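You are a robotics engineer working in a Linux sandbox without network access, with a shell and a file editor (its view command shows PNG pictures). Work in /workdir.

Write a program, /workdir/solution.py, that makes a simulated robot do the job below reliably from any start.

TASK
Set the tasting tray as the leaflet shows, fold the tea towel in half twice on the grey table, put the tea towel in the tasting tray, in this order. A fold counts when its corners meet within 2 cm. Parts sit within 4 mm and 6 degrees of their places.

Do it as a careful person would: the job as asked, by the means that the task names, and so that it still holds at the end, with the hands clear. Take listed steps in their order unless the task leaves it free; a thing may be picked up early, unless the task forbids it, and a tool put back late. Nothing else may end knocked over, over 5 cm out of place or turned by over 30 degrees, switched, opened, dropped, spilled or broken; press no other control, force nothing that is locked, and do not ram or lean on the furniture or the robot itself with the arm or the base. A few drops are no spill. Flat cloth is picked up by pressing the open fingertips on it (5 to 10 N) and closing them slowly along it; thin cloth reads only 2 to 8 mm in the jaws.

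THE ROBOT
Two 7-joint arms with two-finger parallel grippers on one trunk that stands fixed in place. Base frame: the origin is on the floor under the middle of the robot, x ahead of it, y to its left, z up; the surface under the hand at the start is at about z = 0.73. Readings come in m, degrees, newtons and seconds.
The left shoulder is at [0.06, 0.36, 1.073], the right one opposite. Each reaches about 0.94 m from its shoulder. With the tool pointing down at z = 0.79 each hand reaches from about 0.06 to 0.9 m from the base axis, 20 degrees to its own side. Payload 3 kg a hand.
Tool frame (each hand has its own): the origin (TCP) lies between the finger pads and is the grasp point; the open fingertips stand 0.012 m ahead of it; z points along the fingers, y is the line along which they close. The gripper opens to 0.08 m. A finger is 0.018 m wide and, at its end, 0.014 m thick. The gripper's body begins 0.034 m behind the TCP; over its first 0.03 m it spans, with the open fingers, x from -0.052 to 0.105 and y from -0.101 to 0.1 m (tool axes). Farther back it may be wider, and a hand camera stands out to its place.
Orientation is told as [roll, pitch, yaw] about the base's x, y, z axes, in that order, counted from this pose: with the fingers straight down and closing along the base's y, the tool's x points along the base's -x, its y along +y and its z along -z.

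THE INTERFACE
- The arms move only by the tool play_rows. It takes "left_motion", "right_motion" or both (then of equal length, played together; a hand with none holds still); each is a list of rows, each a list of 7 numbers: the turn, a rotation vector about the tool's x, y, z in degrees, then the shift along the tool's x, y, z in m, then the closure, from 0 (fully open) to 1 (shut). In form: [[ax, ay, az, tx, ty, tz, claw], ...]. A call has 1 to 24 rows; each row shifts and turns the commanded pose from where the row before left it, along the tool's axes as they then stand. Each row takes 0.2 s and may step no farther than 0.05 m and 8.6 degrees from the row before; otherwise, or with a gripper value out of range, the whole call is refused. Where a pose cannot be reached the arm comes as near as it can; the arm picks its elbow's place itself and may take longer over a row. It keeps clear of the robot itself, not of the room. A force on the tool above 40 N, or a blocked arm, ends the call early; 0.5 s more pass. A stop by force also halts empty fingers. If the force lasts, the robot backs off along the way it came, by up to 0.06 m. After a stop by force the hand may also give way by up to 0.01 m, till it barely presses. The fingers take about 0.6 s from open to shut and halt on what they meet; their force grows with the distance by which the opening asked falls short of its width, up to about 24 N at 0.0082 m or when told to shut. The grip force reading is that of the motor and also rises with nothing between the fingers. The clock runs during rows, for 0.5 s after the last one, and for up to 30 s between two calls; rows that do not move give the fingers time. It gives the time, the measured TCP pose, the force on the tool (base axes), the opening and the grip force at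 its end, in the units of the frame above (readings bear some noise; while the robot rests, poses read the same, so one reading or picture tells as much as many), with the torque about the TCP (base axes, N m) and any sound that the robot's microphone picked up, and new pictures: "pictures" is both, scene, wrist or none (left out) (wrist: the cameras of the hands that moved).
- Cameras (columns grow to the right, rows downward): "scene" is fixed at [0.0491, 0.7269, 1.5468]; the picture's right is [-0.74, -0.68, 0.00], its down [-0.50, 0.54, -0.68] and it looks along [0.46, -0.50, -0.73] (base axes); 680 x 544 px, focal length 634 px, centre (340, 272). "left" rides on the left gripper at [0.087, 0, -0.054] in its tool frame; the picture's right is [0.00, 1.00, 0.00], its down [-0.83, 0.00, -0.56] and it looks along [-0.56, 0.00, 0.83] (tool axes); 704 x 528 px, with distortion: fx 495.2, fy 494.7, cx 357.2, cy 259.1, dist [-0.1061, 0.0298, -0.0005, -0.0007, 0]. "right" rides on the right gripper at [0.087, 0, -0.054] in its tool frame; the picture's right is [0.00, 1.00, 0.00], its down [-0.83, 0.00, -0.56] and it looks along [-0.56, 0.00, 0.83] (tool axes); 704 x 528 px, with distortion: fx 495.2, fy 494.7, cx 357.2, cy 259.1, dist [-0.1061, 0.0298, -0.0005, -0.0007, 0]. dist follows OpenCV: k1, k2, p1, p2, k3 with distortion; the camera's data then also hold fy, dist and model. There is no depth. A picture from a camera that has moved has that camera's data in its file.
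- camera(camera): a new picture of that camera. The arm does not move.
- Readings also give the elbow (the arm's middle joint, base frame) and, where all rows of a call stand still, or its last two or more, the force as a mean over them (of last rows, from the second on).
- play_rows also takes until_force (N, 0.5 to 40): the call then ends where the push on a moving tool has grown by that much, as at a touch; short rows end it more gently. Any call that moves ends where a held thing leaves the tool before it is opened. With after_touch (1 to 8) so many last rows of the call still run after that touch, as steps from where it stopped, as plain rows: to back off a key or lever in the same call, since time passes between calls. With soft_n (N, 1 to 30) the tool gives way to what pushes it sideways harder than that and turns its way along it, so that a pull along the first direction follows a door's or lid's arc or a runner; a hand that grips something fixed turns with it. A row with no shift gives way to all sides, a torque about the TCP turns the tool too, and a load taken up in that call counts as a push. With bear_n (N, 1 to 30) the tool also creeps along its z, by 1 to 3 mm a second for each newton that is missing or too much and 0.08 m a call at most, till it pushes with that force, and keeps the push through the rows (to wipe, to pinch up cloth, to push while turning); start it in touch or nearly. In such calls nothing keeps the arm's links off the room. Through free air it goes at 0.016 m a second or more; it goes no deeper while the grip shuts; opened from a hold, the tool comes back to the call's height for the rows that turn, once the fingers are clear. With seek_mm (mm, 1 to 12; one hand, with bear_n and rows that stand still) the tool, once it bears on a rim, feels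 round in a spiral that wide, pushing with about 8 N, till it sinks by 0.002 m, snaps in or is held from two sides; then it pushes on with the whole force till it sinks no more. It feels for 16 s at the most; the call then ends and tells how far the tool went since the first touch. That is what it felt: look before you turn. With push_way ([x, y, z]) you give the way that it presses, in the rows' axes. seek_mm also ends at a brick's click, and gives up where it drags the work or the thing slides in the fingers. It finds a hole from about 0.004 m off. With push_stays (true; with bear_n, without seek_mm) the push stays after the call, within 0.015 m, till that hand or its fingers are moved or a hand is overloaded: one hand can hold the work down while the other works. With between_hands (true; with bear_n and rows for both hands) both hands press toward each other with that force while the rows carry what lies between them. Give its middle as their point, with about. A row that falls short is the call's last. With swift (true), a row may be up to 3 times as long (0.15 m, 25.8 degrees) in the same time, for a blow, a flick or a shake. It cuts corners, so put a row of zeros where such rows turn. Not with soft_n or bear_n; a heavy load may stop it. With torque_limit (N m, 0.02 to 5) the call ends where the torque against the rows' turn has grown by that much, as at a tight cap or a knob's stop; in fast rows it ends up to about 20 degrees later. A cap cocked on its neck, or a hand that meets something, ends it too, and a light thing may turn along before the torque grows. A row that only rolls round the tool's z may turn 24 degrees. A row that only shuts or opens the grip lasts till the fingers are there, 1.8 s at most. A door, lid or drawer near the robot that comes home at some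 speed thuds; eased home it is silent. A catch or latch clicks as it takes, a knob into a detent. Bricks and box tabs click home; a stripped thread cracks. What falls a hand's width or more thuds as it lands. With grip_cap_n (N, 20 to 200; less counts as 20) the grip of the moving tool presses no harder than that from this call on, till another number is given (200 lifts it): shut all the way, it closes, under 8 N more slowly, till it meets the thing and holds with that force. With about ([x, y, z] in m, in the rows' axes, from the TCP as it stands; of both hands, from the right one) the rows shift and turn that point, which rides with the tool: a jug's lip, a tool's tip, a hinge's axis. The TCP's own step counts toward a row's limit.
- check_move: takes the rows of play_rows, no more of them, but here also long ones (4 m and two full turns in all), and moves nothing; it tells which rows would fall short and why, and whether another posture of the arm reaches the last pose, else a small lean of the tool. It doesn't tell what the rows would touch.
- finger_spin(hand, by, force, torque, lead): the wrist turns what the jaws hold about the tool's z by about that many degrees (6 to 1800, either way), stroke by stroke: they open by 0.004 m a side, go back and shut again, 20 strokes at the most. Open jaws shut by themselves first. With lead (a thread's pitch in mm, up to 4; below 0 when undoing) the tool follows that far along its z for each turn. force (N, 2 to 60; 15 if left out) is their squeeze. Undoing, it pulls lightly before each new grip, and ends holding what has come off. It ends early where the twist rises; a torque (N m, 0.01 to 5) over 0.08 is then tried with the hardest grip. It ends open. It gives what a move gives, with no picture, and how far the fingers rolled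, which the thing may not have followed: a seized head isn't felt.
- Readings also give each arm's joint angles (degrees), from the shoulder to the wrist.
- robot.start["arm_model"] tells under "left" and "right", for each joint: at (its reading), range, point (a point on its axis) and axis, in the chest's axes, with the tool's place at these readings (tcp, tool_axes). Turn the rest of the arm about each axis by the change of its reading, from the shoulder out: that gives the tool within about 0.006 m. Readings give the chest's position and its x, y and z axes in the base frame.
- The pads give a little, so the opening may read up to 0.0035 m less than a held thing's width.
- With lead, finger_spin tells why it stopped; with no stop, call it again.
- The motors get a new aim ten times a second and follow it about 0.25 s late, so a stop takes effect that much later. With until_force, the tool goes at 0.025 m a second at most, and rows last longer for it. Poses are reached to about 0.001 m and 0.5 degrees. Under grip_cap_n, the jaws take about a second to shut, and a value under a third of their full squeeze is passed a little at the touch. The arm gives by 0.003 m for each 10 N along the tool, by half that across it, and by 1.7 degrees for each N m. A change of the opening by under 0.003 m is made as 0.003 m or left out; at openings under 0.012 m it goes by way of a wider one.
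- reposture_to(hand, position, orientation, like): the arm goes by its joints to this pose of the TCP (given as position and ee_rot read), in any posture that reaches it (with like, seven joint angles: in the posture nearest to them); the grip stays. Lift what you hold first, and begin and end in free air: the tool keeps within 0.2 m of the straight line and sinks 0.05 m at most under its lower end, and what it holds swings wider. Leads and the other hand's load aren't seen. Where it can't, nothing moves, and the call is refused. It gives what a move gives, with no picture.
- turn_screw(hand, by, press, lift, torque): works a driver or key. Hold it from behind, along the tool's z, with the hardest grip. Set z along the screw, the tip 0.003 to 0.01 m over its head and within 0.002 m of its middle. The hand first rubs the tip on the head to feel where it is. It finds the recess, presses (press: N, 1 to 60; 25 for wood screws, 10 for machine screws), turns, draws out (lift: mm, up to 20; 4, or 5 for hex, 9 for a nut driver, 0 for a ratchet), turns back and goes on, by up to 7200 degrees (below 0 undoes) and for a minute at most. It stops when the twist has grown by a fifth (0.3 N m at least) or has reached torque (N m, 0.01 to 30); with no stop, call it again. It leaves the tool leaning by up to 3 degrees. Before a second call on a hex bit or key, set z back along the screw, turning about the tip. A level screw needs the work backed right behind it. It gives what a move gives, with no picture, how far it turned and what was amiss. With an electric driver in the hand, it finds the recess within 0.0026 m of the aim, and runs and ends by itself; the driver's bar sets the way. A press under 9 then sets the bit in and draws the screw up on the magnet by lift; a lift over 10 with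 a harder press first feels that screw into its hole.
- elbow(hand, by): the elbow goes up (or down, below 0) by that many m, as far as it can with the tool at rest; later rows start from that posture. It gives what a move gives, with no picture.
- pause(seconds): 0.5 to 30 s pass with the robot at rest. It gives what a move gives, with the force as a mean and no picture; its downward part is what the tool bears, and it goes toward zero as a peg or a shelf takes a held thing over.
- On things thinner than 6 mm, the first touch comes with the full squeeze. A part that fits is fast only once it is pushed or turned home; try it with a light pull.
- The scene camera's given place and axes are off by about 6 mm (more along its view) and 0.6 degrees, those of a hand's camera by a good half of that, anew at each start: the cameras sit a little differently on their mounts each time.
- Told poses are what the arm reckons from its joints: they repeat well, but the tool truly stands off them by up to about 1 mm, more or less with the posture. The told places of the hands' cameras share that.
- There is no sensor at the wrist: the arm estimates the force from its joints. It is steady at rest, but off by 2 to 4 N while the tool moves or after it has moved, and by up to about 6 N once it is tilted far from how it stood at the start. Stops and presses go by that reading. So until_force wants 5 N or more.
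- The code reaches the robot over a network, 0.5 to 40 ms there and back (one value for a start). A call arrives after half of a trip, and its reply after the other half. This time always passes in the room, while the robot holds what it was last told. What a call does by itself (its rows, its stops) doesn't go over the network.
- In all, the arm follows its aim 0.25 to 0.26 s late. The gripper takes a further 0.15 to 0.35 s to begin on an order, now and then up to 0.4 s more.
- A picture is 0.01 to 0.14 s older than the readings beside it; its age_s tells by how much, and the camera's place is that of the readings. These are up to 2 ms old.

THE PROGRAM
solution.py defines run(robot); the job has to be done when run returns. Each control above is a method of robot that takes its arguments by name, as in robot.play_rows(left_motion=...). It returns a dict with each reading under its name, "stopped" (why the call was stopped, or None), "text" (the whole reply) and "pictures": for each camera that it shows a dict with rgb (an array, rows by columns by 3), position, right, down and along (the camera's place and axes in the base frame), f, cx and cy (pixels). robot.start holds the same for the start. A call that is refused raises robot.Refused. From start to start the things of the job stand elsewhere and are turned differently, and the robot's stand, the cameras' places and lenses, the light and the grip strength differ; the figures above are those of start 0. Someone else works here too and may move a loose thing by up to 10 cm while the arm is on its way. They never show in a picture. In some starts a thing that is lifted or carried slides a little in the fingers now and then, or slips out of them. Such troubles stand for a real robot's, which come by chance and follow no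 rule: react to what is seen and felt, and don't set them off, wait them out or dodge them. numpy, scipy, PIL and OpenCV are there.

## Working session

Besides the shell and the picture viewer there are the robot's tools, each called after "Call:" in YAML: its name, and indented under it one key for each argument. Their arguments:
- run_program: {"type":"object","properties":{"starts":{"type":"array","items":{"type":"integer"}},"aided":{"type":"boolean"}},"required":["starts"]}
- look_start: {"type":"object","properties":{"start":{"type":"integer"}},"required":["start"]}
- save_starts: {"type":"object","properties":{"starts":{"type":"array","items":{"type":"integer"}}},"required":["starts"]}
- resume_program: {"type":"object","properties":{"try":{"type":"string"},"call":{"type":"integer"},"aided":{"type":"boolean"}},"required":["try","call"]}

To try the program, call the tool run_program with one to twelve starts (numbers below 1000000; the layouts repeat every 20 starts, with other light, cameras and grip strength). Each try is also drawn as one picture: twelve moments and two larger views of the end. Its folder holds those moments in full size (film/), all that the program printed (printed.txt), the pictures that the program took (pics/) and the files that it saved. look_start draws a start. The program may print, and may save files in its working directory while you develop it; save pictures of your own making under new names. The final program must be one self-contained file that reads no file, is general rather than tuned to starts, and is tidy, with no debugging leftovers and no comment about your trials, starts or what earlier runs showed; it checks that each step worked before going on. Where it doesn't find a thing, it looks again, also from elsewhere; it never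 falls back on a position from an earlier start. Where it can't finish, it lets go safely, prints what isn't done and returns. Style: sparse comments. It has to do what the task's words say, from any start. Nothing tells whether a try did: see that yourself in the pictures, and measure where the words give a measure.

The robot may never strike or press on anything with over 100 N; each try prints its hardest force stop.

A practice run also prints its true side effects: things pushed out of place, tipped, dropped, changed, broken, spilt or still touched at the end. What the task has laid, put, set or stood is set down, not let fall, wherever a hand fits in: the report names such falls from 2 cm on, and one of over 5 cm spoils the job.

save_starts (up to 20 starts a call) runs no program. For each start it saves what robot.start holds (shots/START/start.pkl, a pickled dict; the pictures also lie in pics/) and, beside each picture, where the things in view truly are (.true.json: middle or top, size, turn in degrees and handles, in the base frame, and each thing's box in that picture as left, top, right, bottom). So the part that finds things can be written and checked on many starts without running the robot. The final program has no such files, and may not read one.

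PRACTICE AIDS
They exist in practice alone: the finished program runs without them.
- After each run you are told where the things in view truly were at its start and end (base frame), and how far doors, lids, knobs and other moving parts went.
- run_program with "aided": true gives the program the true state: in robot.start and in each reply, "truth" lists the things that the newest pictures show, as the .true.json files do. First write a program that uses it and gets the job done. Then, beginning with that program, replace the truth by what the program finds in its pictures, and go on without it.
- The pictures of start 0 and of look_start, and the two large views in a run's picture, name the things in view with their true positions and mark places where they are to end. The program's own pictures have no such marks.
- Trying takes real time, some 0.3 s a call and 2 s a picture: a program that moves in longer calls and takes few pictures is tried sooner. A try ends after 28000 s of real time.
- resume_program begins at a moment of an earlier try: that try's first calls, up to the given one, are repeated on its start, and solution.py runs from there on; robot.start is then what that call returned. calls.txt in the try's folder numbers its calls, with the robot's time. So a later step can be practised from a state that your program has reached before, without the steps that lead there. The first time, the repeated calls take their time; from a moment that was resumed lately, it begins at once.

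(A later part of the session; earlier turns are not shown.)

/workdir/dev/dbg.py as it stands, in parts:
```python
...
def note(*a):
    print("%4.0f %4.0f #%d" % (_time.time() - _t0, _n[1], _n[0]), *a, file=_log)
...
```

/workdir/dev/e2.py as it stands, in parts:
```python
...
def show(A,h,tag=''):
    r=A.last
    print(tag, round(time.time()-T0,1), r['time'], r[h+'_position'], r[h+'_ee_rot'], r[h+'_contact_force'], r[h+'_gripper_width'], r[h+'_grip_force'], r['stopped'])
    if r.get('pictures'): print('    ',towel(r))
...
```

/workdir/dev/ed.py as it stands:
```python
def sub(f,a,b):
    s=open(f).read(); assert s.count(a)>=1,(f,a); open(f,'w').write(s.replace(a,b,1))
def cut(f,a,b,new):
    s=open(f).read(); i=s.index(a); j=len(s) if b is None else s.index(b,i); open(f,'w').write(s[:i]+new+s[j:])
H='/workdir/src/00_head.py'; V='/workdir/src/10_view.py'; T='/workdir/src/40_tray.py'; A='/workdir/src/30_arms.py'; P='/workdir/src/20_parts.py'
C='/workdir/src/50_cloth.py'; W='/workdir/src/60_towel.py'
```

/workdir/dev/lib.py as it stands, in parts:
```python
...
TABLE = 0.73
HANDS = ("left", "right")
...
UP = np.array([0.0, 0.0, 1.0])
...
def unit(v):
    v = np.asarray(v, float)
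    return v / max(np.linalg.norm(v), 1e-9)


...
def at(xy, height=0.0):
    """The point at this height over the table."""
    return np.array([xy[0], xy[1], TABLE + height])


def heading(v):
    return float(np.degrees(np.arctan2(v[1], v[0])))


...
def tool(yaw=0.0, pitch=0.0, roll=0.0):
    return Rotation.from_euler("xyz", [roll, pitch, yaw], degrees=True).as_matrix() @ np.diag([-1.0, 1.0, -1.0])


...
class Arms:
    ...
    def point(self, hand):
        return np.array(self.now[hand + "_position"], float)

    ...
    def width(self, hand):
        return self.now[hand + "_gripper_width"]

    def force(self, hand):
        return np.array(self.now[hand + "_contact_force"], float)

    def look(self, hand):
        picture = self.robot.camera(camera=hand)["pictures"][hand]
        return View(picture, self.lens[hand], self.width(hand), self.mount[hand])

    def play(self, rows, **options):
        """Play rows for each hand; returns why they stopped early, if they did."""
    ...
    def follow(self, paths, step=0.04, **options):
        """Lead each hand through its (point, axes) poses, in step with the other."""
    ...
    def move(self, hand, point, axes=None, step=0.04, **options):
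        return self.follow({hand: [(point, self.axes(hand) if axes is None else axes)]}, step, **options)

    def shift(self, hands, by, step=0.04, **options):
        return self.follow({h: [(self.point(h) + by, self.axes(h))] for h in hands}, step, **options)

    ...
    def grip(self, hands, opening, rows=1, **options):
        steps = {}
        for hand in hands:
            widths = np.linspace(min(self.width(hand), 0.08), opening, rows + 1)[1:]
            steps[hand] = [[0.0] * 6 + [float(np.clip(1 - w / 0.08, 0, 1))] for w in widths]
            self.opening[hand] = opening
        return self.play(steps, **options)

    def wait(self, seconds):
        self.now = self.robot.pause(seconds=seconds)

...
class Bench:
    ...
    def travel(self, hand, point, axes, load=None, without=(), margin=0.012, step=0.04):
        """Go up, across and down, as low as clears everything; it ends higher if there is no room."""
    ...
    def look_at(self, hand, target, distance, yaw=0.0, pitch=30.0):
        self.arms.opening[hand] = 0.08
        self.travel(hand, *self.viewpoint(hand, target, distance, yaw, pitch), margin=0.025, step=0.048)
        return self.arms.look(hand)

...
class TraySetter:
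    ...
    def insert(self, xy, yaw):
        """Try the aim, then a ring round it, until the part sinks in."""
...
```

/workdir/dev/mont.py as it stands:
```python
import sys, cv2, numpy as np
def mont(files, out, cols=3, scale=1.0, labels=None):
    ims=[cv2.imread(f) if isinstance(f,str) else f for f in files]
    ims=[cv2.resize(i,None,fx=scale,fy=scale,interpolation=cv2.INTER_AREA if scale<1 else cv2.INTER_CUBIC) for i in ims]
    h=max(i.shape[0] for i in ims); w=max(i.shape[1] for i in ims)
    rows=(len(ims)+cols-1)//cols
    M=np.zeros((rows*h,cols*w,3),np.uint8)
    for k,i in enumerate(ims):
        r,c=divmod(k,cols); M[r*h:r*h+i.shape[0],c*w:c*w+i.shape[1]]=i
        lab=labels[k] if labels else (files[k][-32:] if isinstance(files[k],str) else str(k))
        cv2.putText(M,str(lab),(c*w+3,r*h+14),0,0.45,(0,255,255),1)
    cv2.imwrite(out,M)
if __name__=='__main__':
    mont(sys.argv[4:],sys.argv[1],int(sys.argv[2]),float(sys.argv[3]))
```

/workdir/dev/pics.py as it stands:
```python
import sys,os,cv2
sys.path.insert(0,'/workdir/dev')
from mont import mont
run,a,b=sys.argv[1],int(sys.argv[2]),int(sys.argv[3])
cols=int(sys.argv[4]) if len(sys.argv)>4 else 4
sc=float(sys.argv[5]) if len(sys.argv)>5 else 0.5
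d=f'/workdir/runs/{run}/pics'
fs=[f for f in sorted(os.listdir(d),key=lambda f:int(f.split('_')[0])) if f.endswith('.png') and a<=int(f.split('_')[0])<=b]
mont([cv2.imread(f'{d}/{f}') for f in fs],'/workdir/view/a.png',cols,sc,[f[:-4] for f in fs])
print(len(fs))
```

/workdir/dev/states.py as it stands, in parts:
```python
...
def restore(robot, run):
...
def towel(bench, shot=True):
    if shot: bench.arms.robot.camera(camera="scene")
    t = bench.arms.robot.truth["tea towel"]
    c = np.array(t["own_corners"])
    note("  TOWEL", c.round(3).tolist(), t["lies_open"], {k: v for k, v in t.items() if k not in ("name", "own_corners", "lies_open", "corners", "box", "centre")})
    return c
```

```bash
cd /workdir; cut -c1-230 runs/013_start10/log.txt; sed -n 6,24p runs/013_start10/trace.txt | cut -c1-250; ls runs/013_start10/pics | grep png | tr '\n' ' '; python3 dev/pics.py 013_start10 1 999 4 0.5
```

```text
 163    0 #2 mount left [-0.1 -1.9 -6.2 -0.1  3.5  3.2]
 163    0 #2 mount right [ 1.5 -2.3  1.1  0.1 -1.8 -1.1]
 165  242 #5   TOWEL [[0.465, 0.155, 0.731], [0.557, 0.153, 0.731], [0.699, 0.324, 0.731], [0.644, 0.186, 0.731]] 0.2 {'top_z': 0.792}
 193  255 #18   TOWEL [[0.439, 0.116, 0.731], [0.542, 0.142, 0.731], [0.699, 0.324, 0.731], [0.647, 0.181, 0.731]] 0.22 {'top_z': 0.788}
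 198  261 #22   TOWEL [[0.439, 0.116, 0.731], [0.542, 0.142, 0.731], [0.699, 0.324, 0.731], [0.647, 0.181, 0.731]] 0.22 {'top_z': 0.788}
 200  263 #24   TOWEL [[0.439, 0.116, 0.731], [0.542, 0.142, 0.731], [0.699, 0.324, 0.731], [0.647, 0.181, 0.731]] 0.22 {'top_z': 0.788}
 203  269 #27   TOWEL [[0.439, 0.116, 0.731], [0.542, 0.142, 0.731], [0.699, 0.324, 0.731], [0.647, 0.181, 0.731]] 0.22 {'top_z': 0.788}
 206  272 #30   TOWEL [[0.439, 0.116, 0.731], [0.542, 0.142, 0.731], [0.699, 0.324, 0.731], [0.647, 0.181, 0.731]] 0.22 {'top_z': 0.788}
#6 244.6 play_rows L[9 [-13.  -68.7 313.2] c0.50] p[0.4763 0.1594 0.7896] r[  0.    0.1 -59.9] f[-1.3  1.8 -0.5] w0.0399 g0 {} 
#7 244.6 camera {'camera': 'left'} 
#8 245.8 play_rows L[3 [-0.  -0.1 41.6] c0.50] p[0.4763 0.159  0.7495] r[  0.1   0.  -59.8] f[ 0.2  0.3 -0.1] w0.0399 g0 {} 
#9 246.9 play_rows L[8 [ 0.4  0.1 15.5] c0.50] p[0.4763 0.1589 0.7489] r[  0.4  -0.1 -59.7] f[-0.9  0.2  2.3] w0.0403 g0 {'until_force': 5} stopped in row 2 (left hand): the force on the tool changed by as much as was asked; the commanded pose now li
#10 246.9 camera {'camera': 'left'} 
#11 248.4 play_rows L[3 [0. 0. 0.] c0.62] p[0.4762 0.1594 0.7488] r[  0.   -0.4 -60.2] f[0.  2.  2.3] w0.0301 g0 {} 
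#12 249.7 play_rows L[3 [0. 0. 0.] c0.75] p[0.4758 0.1592 0.7488] r[  0.1  -0.1 -60.2] f[-0.2  1.4  2.4] w0.0206 g0 {} 
#13 251.9 play_rows L[3 [0. 0. 0.] c0.88] p[0.4766 0.159  0.7488] r[  0.2  -0.1 -60.2] f[0.2 0.2 2.8] w0.0091 g0 {} 
#14 253.8 play_rows L[3 [0. 0. 0.] c1.00] p[0.4762 0.1593 0.7488] r[  0.   -0.1 -60.2] f[ 1.  -1.   3.2] w0.0000 g26 {} 
#15 253.8 camera {'camera': 'left'} 
#16 255.4 play_rows L[5 [ -0.1  -0.  -40. ] c1.00] p[0.4754 0.1595 0.7883] r[ -0.1   0.  -60.2] f[-2.6 -0.9 -2.8] w0.0000 g26 {} 
#17 255.4 camera {'camera': 'left'} 
#18 255.4 camera {'camera': 'scene'} 
#19 259.5 play_rows L[17 [-132.1    9.7 -481.7] c1.00] p[0.5508 0.0513 1.2693] r[  0.   -0.1 -60.1] f[-1.   0.9  0.5] w0.0000 g26 {} 
#20 261.0 pause {'seconds': 1} 
#21 261.0 camera {'camera': 'left'} 
#22 261.0 camera {'camera': 'scene'} 
#23 263.1 play_rows L[7 [ 25.4  13.6 119.1] c1.00] p[0.5498 0.0796 1.1501] r[ -0.1   0.  -59.7] f[-0.1  1.6  0.8] w0.0000 g26 {} 
#24 263.1 camera {'camera': 'scene'} 
239_left.png 240_right.png 242_left.png 243_scene.png 245_left.png 248_left.png 253_left.png 256_left.png 257_scene.png 260_left.png 261_scene.png 263_scene.png 266_scene.png 268_right.png 269_scene.png 15
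```

View /workdir/view/a.png

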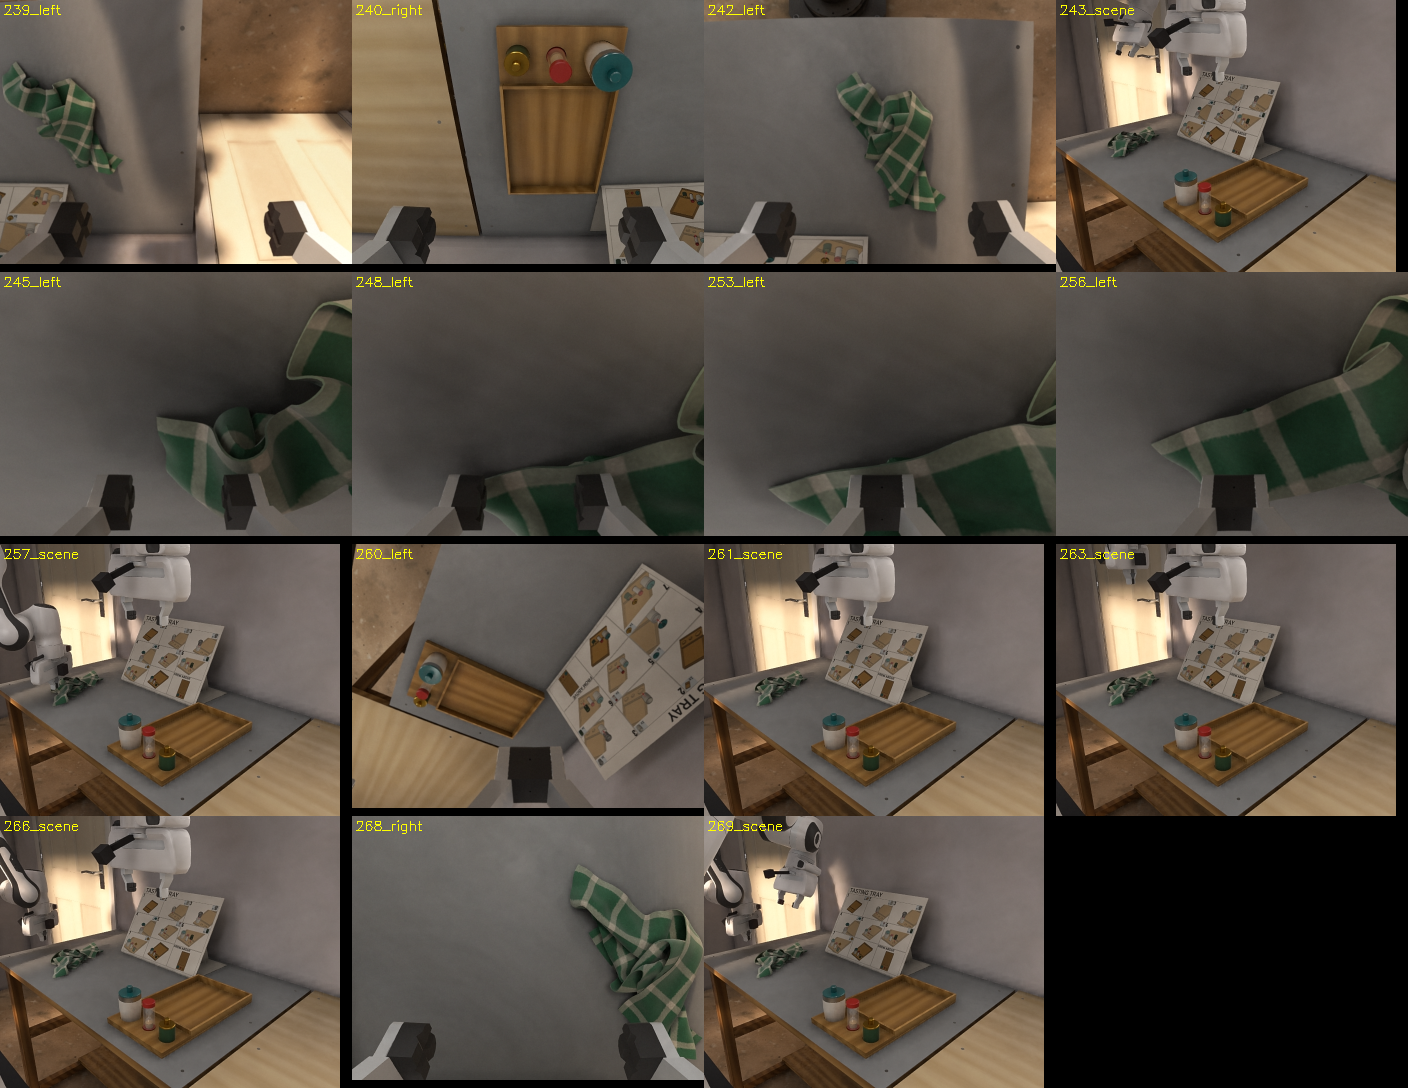

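```bash
cd /workdir; cat > dev/xc.py <<'E'
def pinch(b, h, p, R, opening=0.035, bear=None, rows=6, pics=False):
    A = b.arms
    A.opening[h] = opening
    b.travel(h, at(p, 0.07), R)
    A.move(h, at(p, 0.022), R, 0.02)
    A.move(h, at(p, 0.0098), R, 0.002, until_force=11)
    if pics: A.look(h)
    if bear:
        A.play({h: [[0] * 6 + [1 - opening / 0.08]] * 4}, bear_n=bear)
    A.grip([h], 0.0, rows)
    if pics: A.look(h)
    note("pinch", h, A.point(h), A.force(h), A.width(h))
E
cat > dev/x1.py <<'E'
def run(robot):
    b = restore(robot, "012_start10"); A = b.arms
    c = towel(b)
    p = c[0] + 0.012 * unit(np.mean(c, 0) - c[0])
    R = tool(-60, 0)
    pinch(b, "left", p, R, bear=7, pics=True)
    A.shift(["left"], 0.04 * UP, 0.01); A.look("left"); towel(b)
    if A.width("left") < 0.0005: return
    A.move("left", np.array([0.55, 0.05, 1.27]), R, 0.03); A.wait(1); A.look("left"); towel(b)
    A.move("left", np.array([0.55, 0.08, 1.15]), R, 0.02); towel(b)
    A.move("left", np.array([0.55, 0.42, 0.79]), R, 0.02); towel(b)
    v = b.look_at("right", at((0.55, 0.05)), 0.35); towel(b)
E
./mk dev/dbg.py dev/states.py dev/xc.py dev/x1.py; cat > dev/show.sh <<'E'
#!/bin/bash
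# show.sh [run] [cols] [scale] : newest run's log and pictures
cd /workdir; r=${1:-$(ls runs | tail -n 1)}; grep -v mount runs/$r/log.txt | cut -c1-200; python3 dev/pics.py $r ${4:-1} 9999 ${2:-4} ${3:-0.5}
E
chmod +x dev/show.sh
```

```text
(no output)
```

Call:
resume_program:
  try: "runs/012_start10"
  call: 206
  aided: true

```text
start 10: the program ran to its end; ended at 259 s after 13 calls; force stops 0; side effects: none; picture: runs/014_start10/film.png
truly, at the start (base frame, m): tasting cup middle [0.517, -0.201, 0.763], turned 97.0 degrees; infuser basket middle [0.658, -0.103, 0.757], turned 104.0 degrees; cup lid middle [0.678, -0.198, 0.743], turned -150.0 degrees; sand timer middle [0.733, -0.061, 0.772], turned 48.0 degrees; leaf caddy middle [0.437, 0.041, 0.753], turned 37.0 degrees; caddy lid middle [0.521, -0.041, 0.742], turned -85.0 degrees; tea towel middle [0.586, 0.219, 0.749], its own corners [[0.465, 0.155, 0.731], [0.557, 0.153, 0.731], [0.699, 0.324, 0.731], [0.644, 0.186, 0.731]], 20% lying open; grey table top [0.68, -0.035, 0.73], turned -90.0 degrees; tasting tray top [0.643, -0.365, 0.736], turned -90.0 degrees; tasting tray middle [0.595, -0.365, 0.744], turned -90.0 degrees; tasting tray leaflet middle [0.874, -0.035, 0.863], turned -90.0 degrees
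truly, at the end (base frame, m): tasting cup middle [0.458, -0.3, 0.769], turned 136.0 degrees; infuser basket middle [0.459, -0.299, 0.787], turned 114.0 degrees; cup lid middle [0.46, -0.299, 0.821], turned -150.0 degrees; sand timer middle [0.459, -0.373, 0.778], turned -32.0 degrees; leaf caddy middle [0.459, -0.437, 0.759], turned -14.0 degrees; caddy lid middle [0.458, -0.437, 0.787], turned -15.0 degrees; tea towel middle [0.58, 0.216, 0.746], its own corners [[0.44, 0.117, 0.731], [0.543, 0.143, 0.731], [0.699, 0.324, 0.731], [0.646, 0.182, 0.731]], 22% lying open; grey table top [0.68, -0.035, 0.73], turned -90.0 degrees; tasting tray top [0.643, -0.365, 0.736], turned -90.0 degrees; tasting tray middle [0.595, -0.365, 0.744], turned -90.0 degrees; tasting tray leaflet middle [0.874, -0.035, 0.863], turned -90.0 degrees
```

```bash
cd /workdir; dev/show.sh "" 4 0.5 241;  sed -n 5,14p runs/014_start10/trace.txt | cut -c1-250
```

```text
   3    0 #3   TOWEL [[0.465, 0.155, 0.731], [0.557, 0.153, 0.731], [0.699, 0.324, 0.731], [0.644, 0.186, 0.731]] 0.2 {'top_z': 0.792}
  37  258 #10 pinch left [0.4776 0.1602 0.748 ] [0.7 0.8 6.3] 0.0
  41  259 #13   TOWEL [[0.44, 0.117, 0.731], [0.543, 0.143, 0.731], [0.699, 0.324, 0.731], [0.646, 0.182, 0.731]] 0.22 {'top_z': 0.787}
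6
#5 244.3 play_rows L[3 [ 0.3 -1.6 47.2] c0.56] p[0.4765 0.1593 0.753 ] r[ -0.2   0.  -59.9] f[-2.6  0.   0.4] w0.0353 g0 {} 
#6 246.2 play_rows L[7 [ 0.2 -0.2 13.2] c0.56] p[0.4773 0.159  0.7483] r[  0.8  -0.3 -59.8] f[-2.5 -0.1  1.2] w0.0353 g0 {'until_force': 11} stopped in row 7 (left hand): the force on the tool changed by as much as was asked; the commanded pose now l
#7 246.2 camera {'camera': 'left'} 
#8 248.5 play_rows L[4 [0. 0. 0.] c0.56] p[0.4775 0.1599 0.7481] r[  0.5  -0.3 -59.9] f[-0.4  1.7  6.3] w0.0329 g1 {'bear_n': 7} 
#9 257.8 play_rows L[6 [0. 0. 0.] c1.00] p[0.4776 0.1602 0.748 ] r[  0.4  -0.3 -60. ] f[0.7 0.8 6.3] w0.0000 g26 {} 
#10 257.8 camera {'camera': 'left'} 
#11 259.4 play_rows L[5 [ -0.2   0.3 -40. ] c1.00] p[0.4766 0.16   0.7851] r[  0.1  -0.2 -60. ] f[-1.   1.4  0.2] w0.0000 g26 {} 
#12 259.4 camera {'camera': 'left'} 
#13 259.4 camera {'camera': 'scene'} 
```

View /workdir/view/a.png

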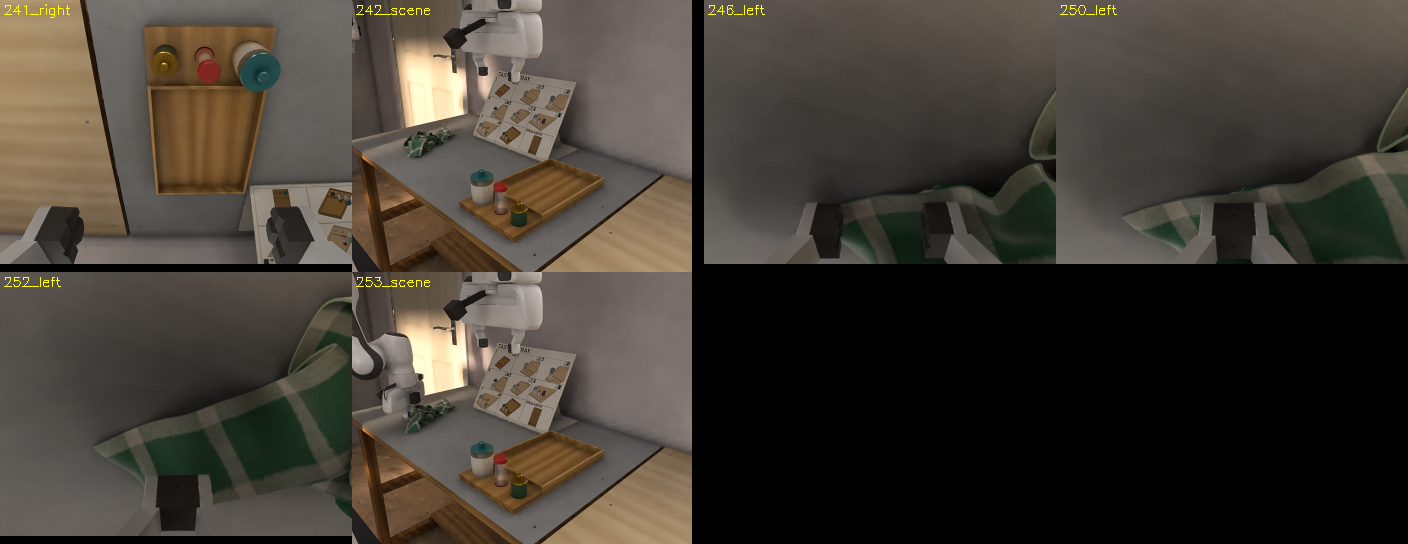

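```bash
cd /workdir; sed -i 's/R = tool(-60, 0)/R = tool(25, 0)/; s/pinch(b, "left", p, R, bear=7, pics=True)/pinch(b, "left", p, R, 0.05, rows=2, pics=True)/' dev/x1.py; ./mk dev/dbg.py dev/states.py dev/xc.py dev/x1.py
```

```text
(no output)
```

Call:
resume_program:
  try: "runs/012_start10"
  call: 206
  aided: true

```text
start 10: the program ran to its end; ended at 271 s after 24 calls; force stops 0; side effects: tea towel is still touched; picture: runs/015_start10/film.png
truly, at the start (base frame, m): tasting cup middle [0.517, -0.201, 0.763], turned 97.0 degrees; infuser basket middle [0.658, -0.103, 0.757], turned 104.0 degrees; cup lid middle [0.678, -0.198, 0.743], turned -150.0 degrees; sand timer middle [0.733, -0.061, 0.772], turned 48.0 degrees; leaf caddy middle [0.437, 0.041, 0.753], turned 37.0 degrees; caddy lid middle [0.521, -0.041, 0.742], turned -85.0 degrees; tea towel middle [0.586, 0.219, 0.749], its own corners [[0.465, 0.155, 0.731], [0.557, 0.153, 0.731], [0.699, 0.324, 0.731], [0.644, 0.186, 0.731]], 20% lying open; grey table top [0.68, -0.035, 0.73], turned -90.0 degrees; tasting tray top [0.643, -0.365, 0.736], turned -90.0 degrees; tasting tray middle [0.595, -0.365, 0.744], turned -90.0 degrees; tasting tray leaflet middle [0.874, -0.035, 0.863], turned -90.0 degrees
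truly, at the end (base frame, m): tasting cup middle [0.458, -0.3, 0.769], turned 136.0 degrees; infuser basket middle [0.459, -0.299, 0.787], turned 114.0 degrees; cup lid middle [0.46, -0.299, 0.821], turned -150.0 degrees; sand timer middle [0.459, -0.373, 0.778], turned -32.0 degrees; leaf caddy middle [0.459, -0.437, 0.759], turned -14.0 degrees; caddy lid middle [0.458, -0.437, 0.787], turned -15.0 degrees; tea towel middle [0.566, 0.236, 0.748], its own corners [[0.543, 0.418, 0.78], [0.632, 0.239, 0.733], [0.518, 0.031, 0.733], [0.574, 0.216, 0.731]], 30% lying open; grey table top [0.68, -0.035, 0.73], turned -90.0 degrees; tasting tray top [0.643, -0.365, 0.736], turned -90.0 degrees; tasting tray leaflet middle [0.874, -0.035, 0.863], turned -90.0 degrees
```

```bash
cd /workdir; dev/show.sh "" 4 0.5 243;  sed -n 5,10p runs/015_start10/trace.txt | cut -c1-250
```

```text
   4    0 #3   TOWEL [[0.465, 0.155, 0.731], [0.557, 0.153, 0.731], [0.699, 0.324, 0.731], [0.644, 0.186, 0.731]] 0.2 {'top_z': 0.792}
  24  252 #9 pinch left [0.4774 0.1583 0.7438] [ 1.5 -0.8 11.4] 0.008
  28  254 #12   TOWEL [[0.468, 0.156, 0.769], [0.555, 0.154, 0.731], [0.699, 0.324, 0.731], [0.645, 0.185, 0.731]] 0.2 {'top_z': 0.794}
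  40  260 #16   TOWEL [[0.542, 0.047, 1.26], [0.573, 0.014, 1.017], [0.521, 0.006, 0.789], [0.623, 0.078, 0.89]] 0.11 {'top_z': 1.281}
  45  262 #18   TOWEL [[0.542, 0.076, 1.14], [0.578, 0.039, 0.898], [0.51, 0.028, 0.732], [0.617, 0.121, 0.77]] 0.1 {'top_z': 1.161}
  57  268 #21   TOWEL [[0.543, 0.417, 0.78], [0.632, 0.239, 0.733], [0.518, 0.031, 0.733], [0.574, 0.216, 0.731]] 0.3 {'top_z': 0.8}
  64  271 #24   TOWEL [[0.543, 0.418, 0.78], [0.632, 0.239, 0.733], [0.518, 0.031, 0.733], [0.574, 0.216, 0.731]] 0.3 {'top_z': 0.8}
10
#5 244.1 play_rows L[3 [ 0.9  0.3 48.1] c0.38] p[0.4772 0.1592 0.7521] r[-0.1  0.2 25.1] f[-1.2  0.   0.2] w0.0500 g0 {} 
#6 246.1 play_rows L[7 [ 0.8  0.6 12.3] c0.38] p[0.4766 0.1596 0.7435] r[-0.7 -0.1 25. ] f[-0.5  1.4  8.2] w0.0497 g0 {'until_force': 11} 
#7 246.1 camera {'camera': 'left'} 
#8 252.3 play_rows L[2 [0. 0. 0.] c1.00] p[0.4774 0.1583 0.7438] r[-0.6 -0.6 24.5] f[ 1.5 -0.8 11.4] w0.0080 g10 {} 
#9 252.3 camera {'camera': 'left'} 
#10 253.9 play_rows L[5 [ -0.4  -0.4 -40. ] c1.00] p[0.4762 0.1598 0.7789] r[ 0.1 -0.2 25. ] f[-1.  -0.6 -1.8] w0.0024 g33 {} 
```

View /workdir/view/a.png

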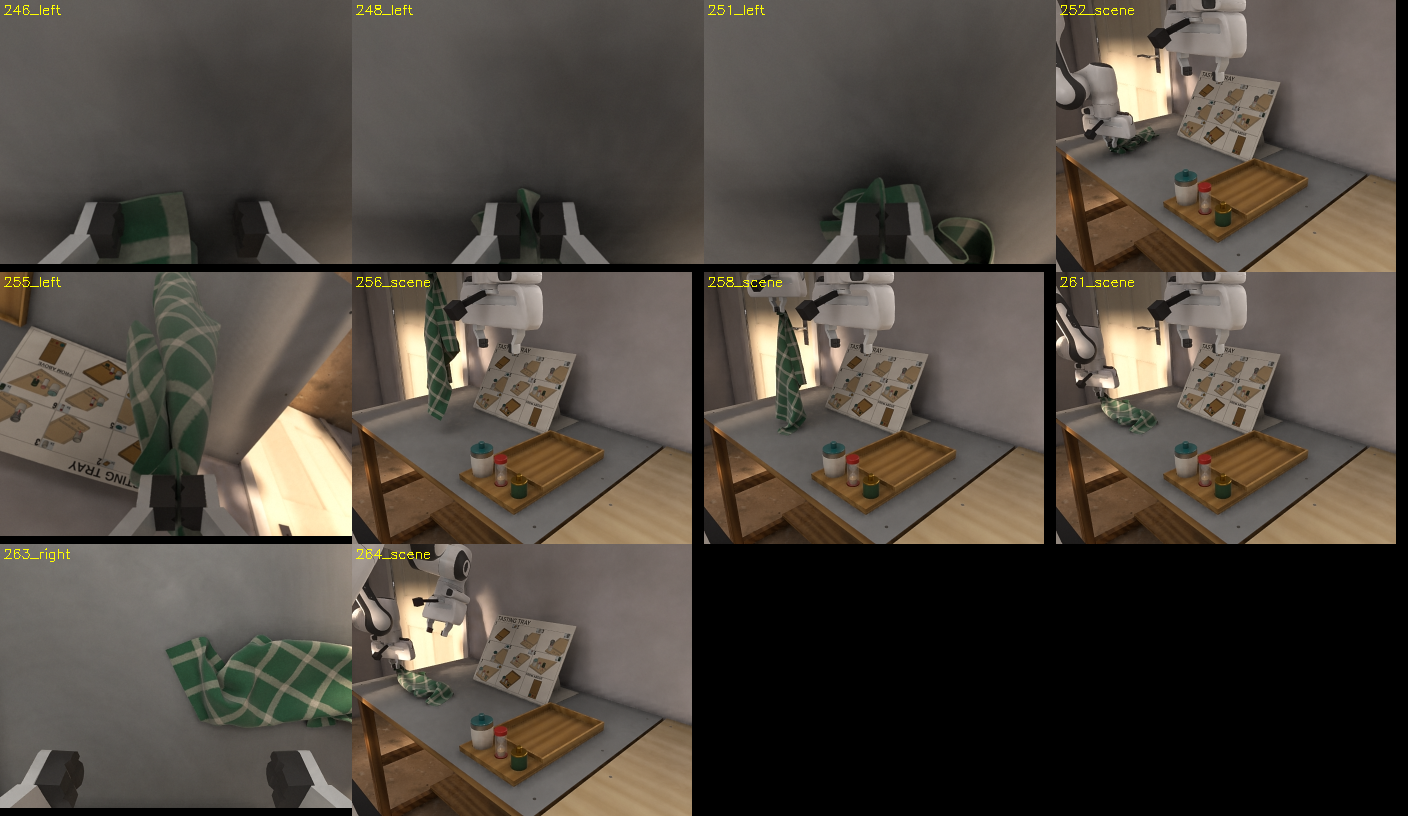

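```bash
cd /workdir; cat > dev/xc.py <<'E'
def touch(A, h, p, R, press=0.0012):
    A.move(h, at(p, 0.024), R, 0.02)
    A.move(h, at(p, 0.006), R, 0.002, until_force=8)
    z = A.point(h)[2]
    A.move(h, A.point(h) - press * UP, R)
    note("touch", h, round((z - TABLE) * 1e3, 1), A.point(h), A.force(h))
def pinch(b, h, p, R, opening=0.035, rows=2, pics=False, press=0.0012):
    A = b.arms
    A.opening[h] = opening
    b.travel(h, at(p, 0.07), R)
    touch(A, h, p, R, press)
    if pics: A.look(h)
    A.grip([h], 0.0, rows)
    w = A.width(h)
    A.shift([h], 0.02 * UP, 0.004)
    if pics: A.look(h)
    note("pinch", h, w, A.width(h))
def drag(A, ends, run, low=0.014, n=10, step=0.03):
    paths = {}
    for h, R in ends.items():
        p = A.point(h); H = p[2] - TABLE - low
        paths[h] = [(p + np.r_[run, 0] * np.sin(a) - UP * H * (1 - np.cos(a)), R) for a in np.linspace(0, np.pi / 2, n + 1)[1:]]
    return A.follow(paths, step)
def stretch(A, h="left"):
    o = "right" if h == "left" else "left"
    d = unit(A.point(h) - A.point(o))
    s = A.move(h, A.point(o) + d * 0.5, step=0.005, until_force=6)
    L = np.linalg.norm(A.point(h) - A.point(o))
    note("stretch", round(L, 4), A.force(h), A.force(o), A.width(h), A.width(o), s)
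    return L
E
cat > dev/x1.py <<'E'
def run(robot):
    b = restore(robot, "012_start10"); A = b.arms
    c = towel(b); near = b.near_edge[0]; yc = b.tray.row[1] + 0.33; xm = near + 0.2
    p = c[0] + 0.012 * unit(np.mean(c, 0) - c[0])
    pinch(b, "left", p, tool(25), 0.05)
    A.move("left", at(p, 0.35), step=0.04)
    A.move("left", at((xm, yc - 0.1), 0.51), tool(-90), 0.03); A.wait(1)
    drag(A, {"left": tool(-90)}, [0, 0.52], 0.05); c = towel(b)
    b.look_at("right", c[2], 0.3, 45)
    k = 2
    p = c[k] + 0.014 * unit(c[0] - c[k])
    pinch(b, "right", p, tool(90), 0.04, pics=True)
    ym = yc + 0.12
    A.follow({"left": [(at((xm, ym + 0.2), 0.3), tool(-90))], "right": [(at((xm, ym - 0.2), 0.3), tool(90))]}, 0.03)
    stretch(A); towel(b)
    A.shift(HANDS, np.array([0.14, 0, -0.05]), 0.03); towel(b)
    drag(A, {"left": tool(-90), "right": tool(90)}, [-0.29, 0], 0.02); c = towel(b)
    A.grip(["left"], 0.04); A.shift(["left"], 0.08 * UP)
    b.look_at("left", at((xm - 0.03, ym + 0.05)), 0.45); c = towel(b)
E
./mk dev/dbg.py dev/states.py dev/xc.py dev/x1.py
```

```text
(no output)
```

Call:
resume_program:
  try: "runs/012_start10"
  call: 206
  aided: true

```text
start 10: the program ran to its end; ended at 307 s after 37 calls; force stops 0; side effects: tea towel is still touched; picture: runs/016_start10/film.png
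truly, at the start (base frame, m): tasting cup middle [0.517, -0.201, 0.763], turned 97.0 degrees; infuser basket middle [0.658, -0.103, 0.757], turned 104.0 degrees; cup lid middle [0.678, -0.198, 0.743], turned -150.0 degrees; sand timer middle [0.733, -0.061, 0.772], turned 48.0 degrees; leaf caddy middle [0.437, 0.041, 0.753], turned 37.0 degrees; caddy lid middle [0.521, -0.041, 0.742], turned -85.0 degrees; tea towel middle [0.586, 0.219, 0.749], its own corners [[0.465, 0.155, 0.731], [0.557, 0.153, 0.731], [0.699, 0.324, 0.731], [0.644, 0.186, 0.731]], 20% lying open; grey table top [0.68, -0.035, 0.73], turned -90.0 degrees; tasting tray top [0.643, -0.365, 0.736], turned -90.0 degrees; tasting tray middle [0.595, -0.365, 0.744], turned -90.0 degrees; tasting tray leaflet middle [0.874, -0.035, 0.863], turned -90.0 degrees
truly, at the end (base frame, m): tasting cup middle [0.458, -0.3, 0.769], turned 136.0 degrees; infuser basket middle [0.459, -0.299, 0.787], turned 114.0 degrees; cup lid middle [0.46, -0.299, 0.821], turned -150.0 degrees; sand timer middle [0.459, -0.373, 0.778], turned -32.0 degrees; leaf caddy middle [0.459, -0.437, 0.759], turned -14.0 degrees; caddy lid middle [0.458, -0.437, 0.787], turned -15.0 degrees; tea towel middle [0.433, 0.11, 0.736], its own corners [[0.463, 0.373, 0.732], [0.548, 0.217, 0.74], [0.405, -0.134, 0.731], [0.495, 0.002, 0.731]], 39% lying open; grey table top [0.68, -0.035, 0.73], turned -90.0 degrees; tasting tray top [0.643, -0.365, 0.736], turned -90.0 degrees; tasting tray middle [0.595, -0.365, 0.744], turned -90.0 degrees
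truly, parts that move: door lever turns from 0 (shut) to 40 (open) degrees: -0 at the start, -0 to -0 on the way, -0 at the end
```

```bash
cd /workdir; dev/show.sh "" 3 0.65 243
```

```text
   3    0 #3   TOWEL [[0.465, 0.155, 0.731], [0.557, 0.153, 0.731], [0.699, 0.324, 0.731], [0.644, 0.186, 0.731]] 0.2 {'top_z': 0.792}
  11  247 #7 touch left 14.0 [0.4767 0.1597 0.744 ] [-0.2 -1.6  6.2]
  18  251 #9 pinch left 0.0024 0.0024
  50  266 #15   TOWEL [[0.564, 0.398, 0.779], [0.612, 0.345, 0.731], [0.548, 0.015, 0.732], [0.573, 0.216, 0.731]] 0.38 {'top_z': 0.786}
  65  275 #21 touch right 15.0 [0.5495 0.0288 0.7448] [-1.  -0.3  4.5]
  86  287 #25 pinch right 0.0028 0.0028
  99  294 #27 stretch 0.4998 [-0.6 -1.7 -2.4] [-1.   1.5  0.4] 0.0024 0.0028 None
 100  294 #28   TOWEL [[0.564, 0.395, 1.028], [0.562, 0.227, 0.808], [0.56, -0.138, 0.979], [0.574, 0.011, 0.847]] 0.12 {'top_z': 1.035}
 103  296 #30   TOWEL [[0.704, 0.395, 0.979], [0.737, 0.228, 0.763], [0.699, -0.137, 0.928], [0.73, 0.01, 0.798]] 0.13 {'top_z': 0.986}
 112  301 #32   TOWEL [[0.414, 0.395, 0.748], [0.552, 0.224, 0.74], [0.404, -0.134, 0.731], [0.494, 0.011, 0.731]] 0.39 {'top_z': 0.762}
 121  306 #37   TOWEL [[0.463, 0.373, 0.732], [0.548, 0.217, 0.74], [0.405, -0.134, 0.731], [0.495, 0.002, 0.731]] 0.39 {'top_z': 0.75}
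9
```

View /workdir/view/a.png

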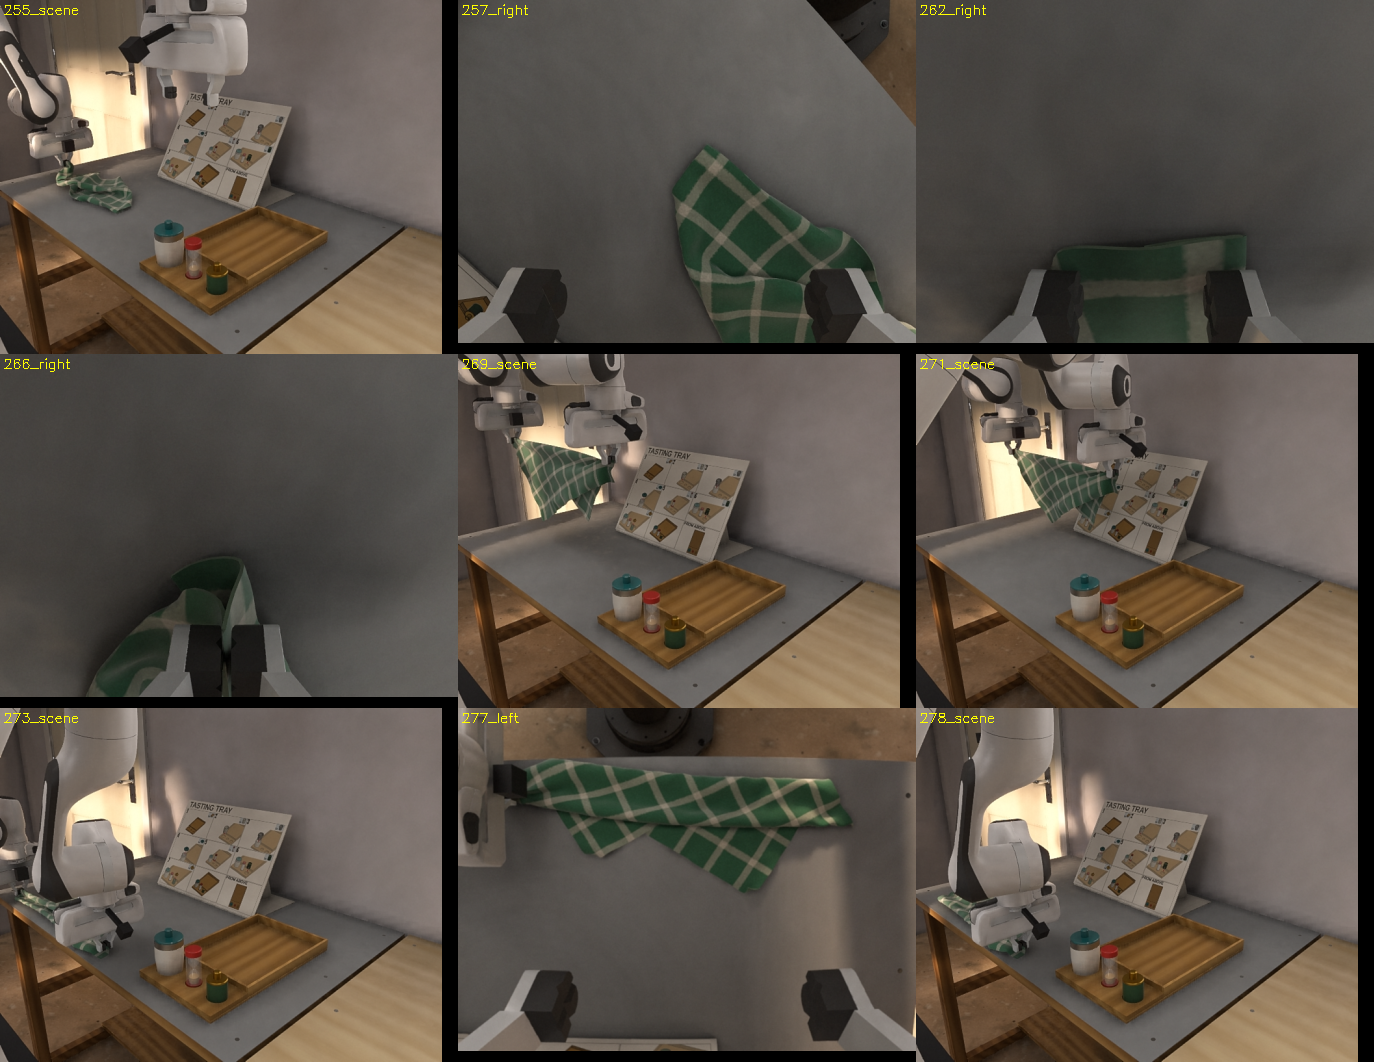

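```bash
cd /workdir; python3 - <<'E'
import sys; sys.path.insert(0,'dev')
from ed import *
cut('dev/xc.py','def drag','def stretch','''def drag(A, ends, run, low=0.02, step=0.03):
    return A.follow({h: [(at(A.point(h)[:2] + run, low), R)] for h, R in ends.items()}, step)
''')
E
cat > dev/x1.py <<'E'
def run(robot):
    b = restore(robot, "012_start10"); A = b.arms
    c = towel(b); near = b.near_edge[0]; yc = b.tray.row[1] + 0.33; xm = near + 0.2
    p = c[0] + 0.012 * unit(np.mean(c, 0) - c[0])
    pinch(b, "left", p, tool(25), 0.05)
    A.move("left", at(p, 0.35), step=0.04)
    A.move("left", at((xm, yc - 0.14), 0.51), tool(-90), 0.03); A.wait(1); towel(b)
    drag(A, {"left": tool(-90)}, [0, 0.56], 0.05); c = towel(b)
    b.look_at("right", c[2], 0.3, 45)
    k = 2
    p = c[k] + 0.014 * unit(c[0] - c[k])
    pinch(b, "right", p, tool(90), 0.035, pics=True)
    ym = yc + 0.12
    A.follow({"left": [(at((xm, ym + 0.225), 0.3), tool(-90))], "right": [(at((xm, ym - 0.225), 0.3), tool(90))]}, 0.03)
    A.shift(HANDS, np.array([0.16, 0, -0.04]), 0.03); towel(b)
    drag(A, {"left": tool(-90), "right": tool(90)}, [-0.31, 0], 0.02); c = towel(b)
    A.grip(["left"], 0.04); A.shift(["left"], 0.08 * UP)
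    b.look_at("left", at((xm - 0.03, ym + 0.05)), 0.45); c = towel(b)
    k = 1
    d = unit(c[2] - c[k]) + unit(c[0] - c[k])
    pinch(b, "left", c[k] + 0.016 * unit(d), tool(heading(d)), 0.03, pics=True)
    A.shift(HANDS, 0.1 * UP)
    ends = {"left": tool(-45), "right": tool(45)}
    A.follow({"left": [(at((xm, ym + 0.16), 0.36), tool(-45))], "right": [(at((xm, ym - 0.16), 0.36), tool(45))]}, 0.03)
    stretch(A); towel(b)
E
./mk dev/dbg.py dev/states.py dev/xc.py dev/x1.py
```

```text
(no output)
```

Call:
resume_program:
  try: "runs/012_start10"
  call: 206
  aided: true

```text
start 10: the program ran to its end; ended at 326 s after 48 calls; force stops 0; side effects: tea towel is still touched; picture: runs/017_start10/film.png
truly, at the start (base frame, m): tasting cup middle [0.517, -0.201, 0.763], turned 97.0 degrees; infuser basket middle [0.658, -0.103, 0.757], turned 104.0 degrees; cup lid middle [0.678, -0.198, 0.743], turned -150.0 degrees; sand timer middle [0.733, -0.061, 0.772], turned 48.0 degrees; leaf caddy middle [0.437, 0.041, 0.753], turned 37.0 degrees; caddy lid middle [0.521, -0.041, 0.742], turned -85.0 degrees; tea towel middle [0.586, 0.219, 0.749], its own corners [[0.465, 0.155, 0.731], [0.557, 0.153, 0.731], [0.699, 0.324, 0.731], [0.644, 0.186, 0.731]], 20% lying open; grey table top [0.68, -0.035, 0.73], turned -90.0 degrees; tasting tray top [0.643, -0.365, 0.736], turned -90.0 degrees; tasting tray middle [0.595, -0.365, 0.744], turned -90.0 degrees; tasting tray leaflet middle [0.874, -0.035, 0.863], turned -90.0 degrees
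truly, at the end (base frame, m): tasting cup middle [0.458, -0.3, 0.769], turned 136.0 degrees; infuser basket middle [0.459, -0.299, 0.787], turned 114.0 degrees; cup lid middle [0.46, -0.299, 0.821], turned -150.0 degrees; sand timer middle [0.459, -0.373, 0.778], turned -32.0 degrees; leaf caddy middle [0.459, -0.437, 0.759], turned -14.0 degrees; caddy lid middle [0.458, -0.437, 0.787], turned -15.0 degrees; tea towel middle [0.561, -0.003, 0.847], its own corners [[0.441, 0.174, 0.75], [0.67, 0.021, 0.743], [0.554, -0.084, 1.086], [0.552, -0.089, 0.822]], 23% lying open; grey table top [0.68, -0.035, 0.73], turned -90.0 degrees; tasting tray top [0.643, -0.365, 0.736], turned -90.0 degrees; tasting tray leaflet middle [0.874, -0.035, 0.863], turned -90.0 degrees
```

```bash
cd /workdir; dev/show.sh "" 4 0.5 243
```

```text
   2    0 #3   TOWEL [[0.465, 0.155, 0.731], [0.557, 0.153, 0.731], [0.699, 0.324, 0.731], [0.644, 0.186, 0.731]] 0.2 {'top_z': 0.792}
   9  247 #7 touch left 13.9 [0.4765 0.1591 0.744 ] [-1.3 -0.4  3.3]
  25  259 #9 pinch left 0.0059 0.0024
  38  267 #13   TOWEL [[0.555, -0.138, 1.224], [0.461, -0.156, 0.981], [0.582, -0.216, 0.731], [0.588, -0.123, 0.815]] 0.08 {'top_z': 1.224}
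  49  272 #15   TOWEL [[0.56, 0.423, 0.781], [0.493, 0.266, 0.731], [0.587, -0.1, 0.731], [0.61, 0.072, 0.731]] 0.43 {'top_z': 0.781}
  61  281 #21 touch right 13.8 [ 0.586  -0.086   0.7436] [-1.4 -0.8  2.1]
  68  285 #25 pinch right 0.0021 0.0021
  77  290 #28   TOWEL [[0.725, 0.32, 0.988], [0.731, 0.198, 0.741], [0.724, -0.155, 0.985], [0.741, -0.016, 0.734]] 0.22 {'top_z': 0.988}
  84  293 #30   TOWEL [[0.415, 0.32, 0.748], [0.645, 0.193, 0.743], [0.415, -0.154, 0.746], [0.659, -0.02, 0.731]] 0.5 {'top_z': 0.771}
  93  299 #35   TOWEL [[0.401, 0.32, 0.753], [0.645, 0.191, 0.743], [0.415, -0.154, 0.746], [0.659, -0.02, 0.731]] 0.51 {'top_z': 0.771}
 106  308 #39 touch left 14.4 [0.6296 0.1866 0.744 ] [-1.5  0.3  1.9]
 114  313 #43 pinch left 0.0 0.0
 132  326 #47 stretch 0.4994 [-0.6  0.4 -1.2] [-1.  -0.7 -0.3] 0.0 0.0021 None
 133  326 #48   TOWEL [[0.441, 0.174, 0.75], [0.67, 0.021, 0.743], [0.554, -0.084, 1.086], [0.552, -0.089, 0.822]] 0.23 {'top_z': 1.088}
12
```

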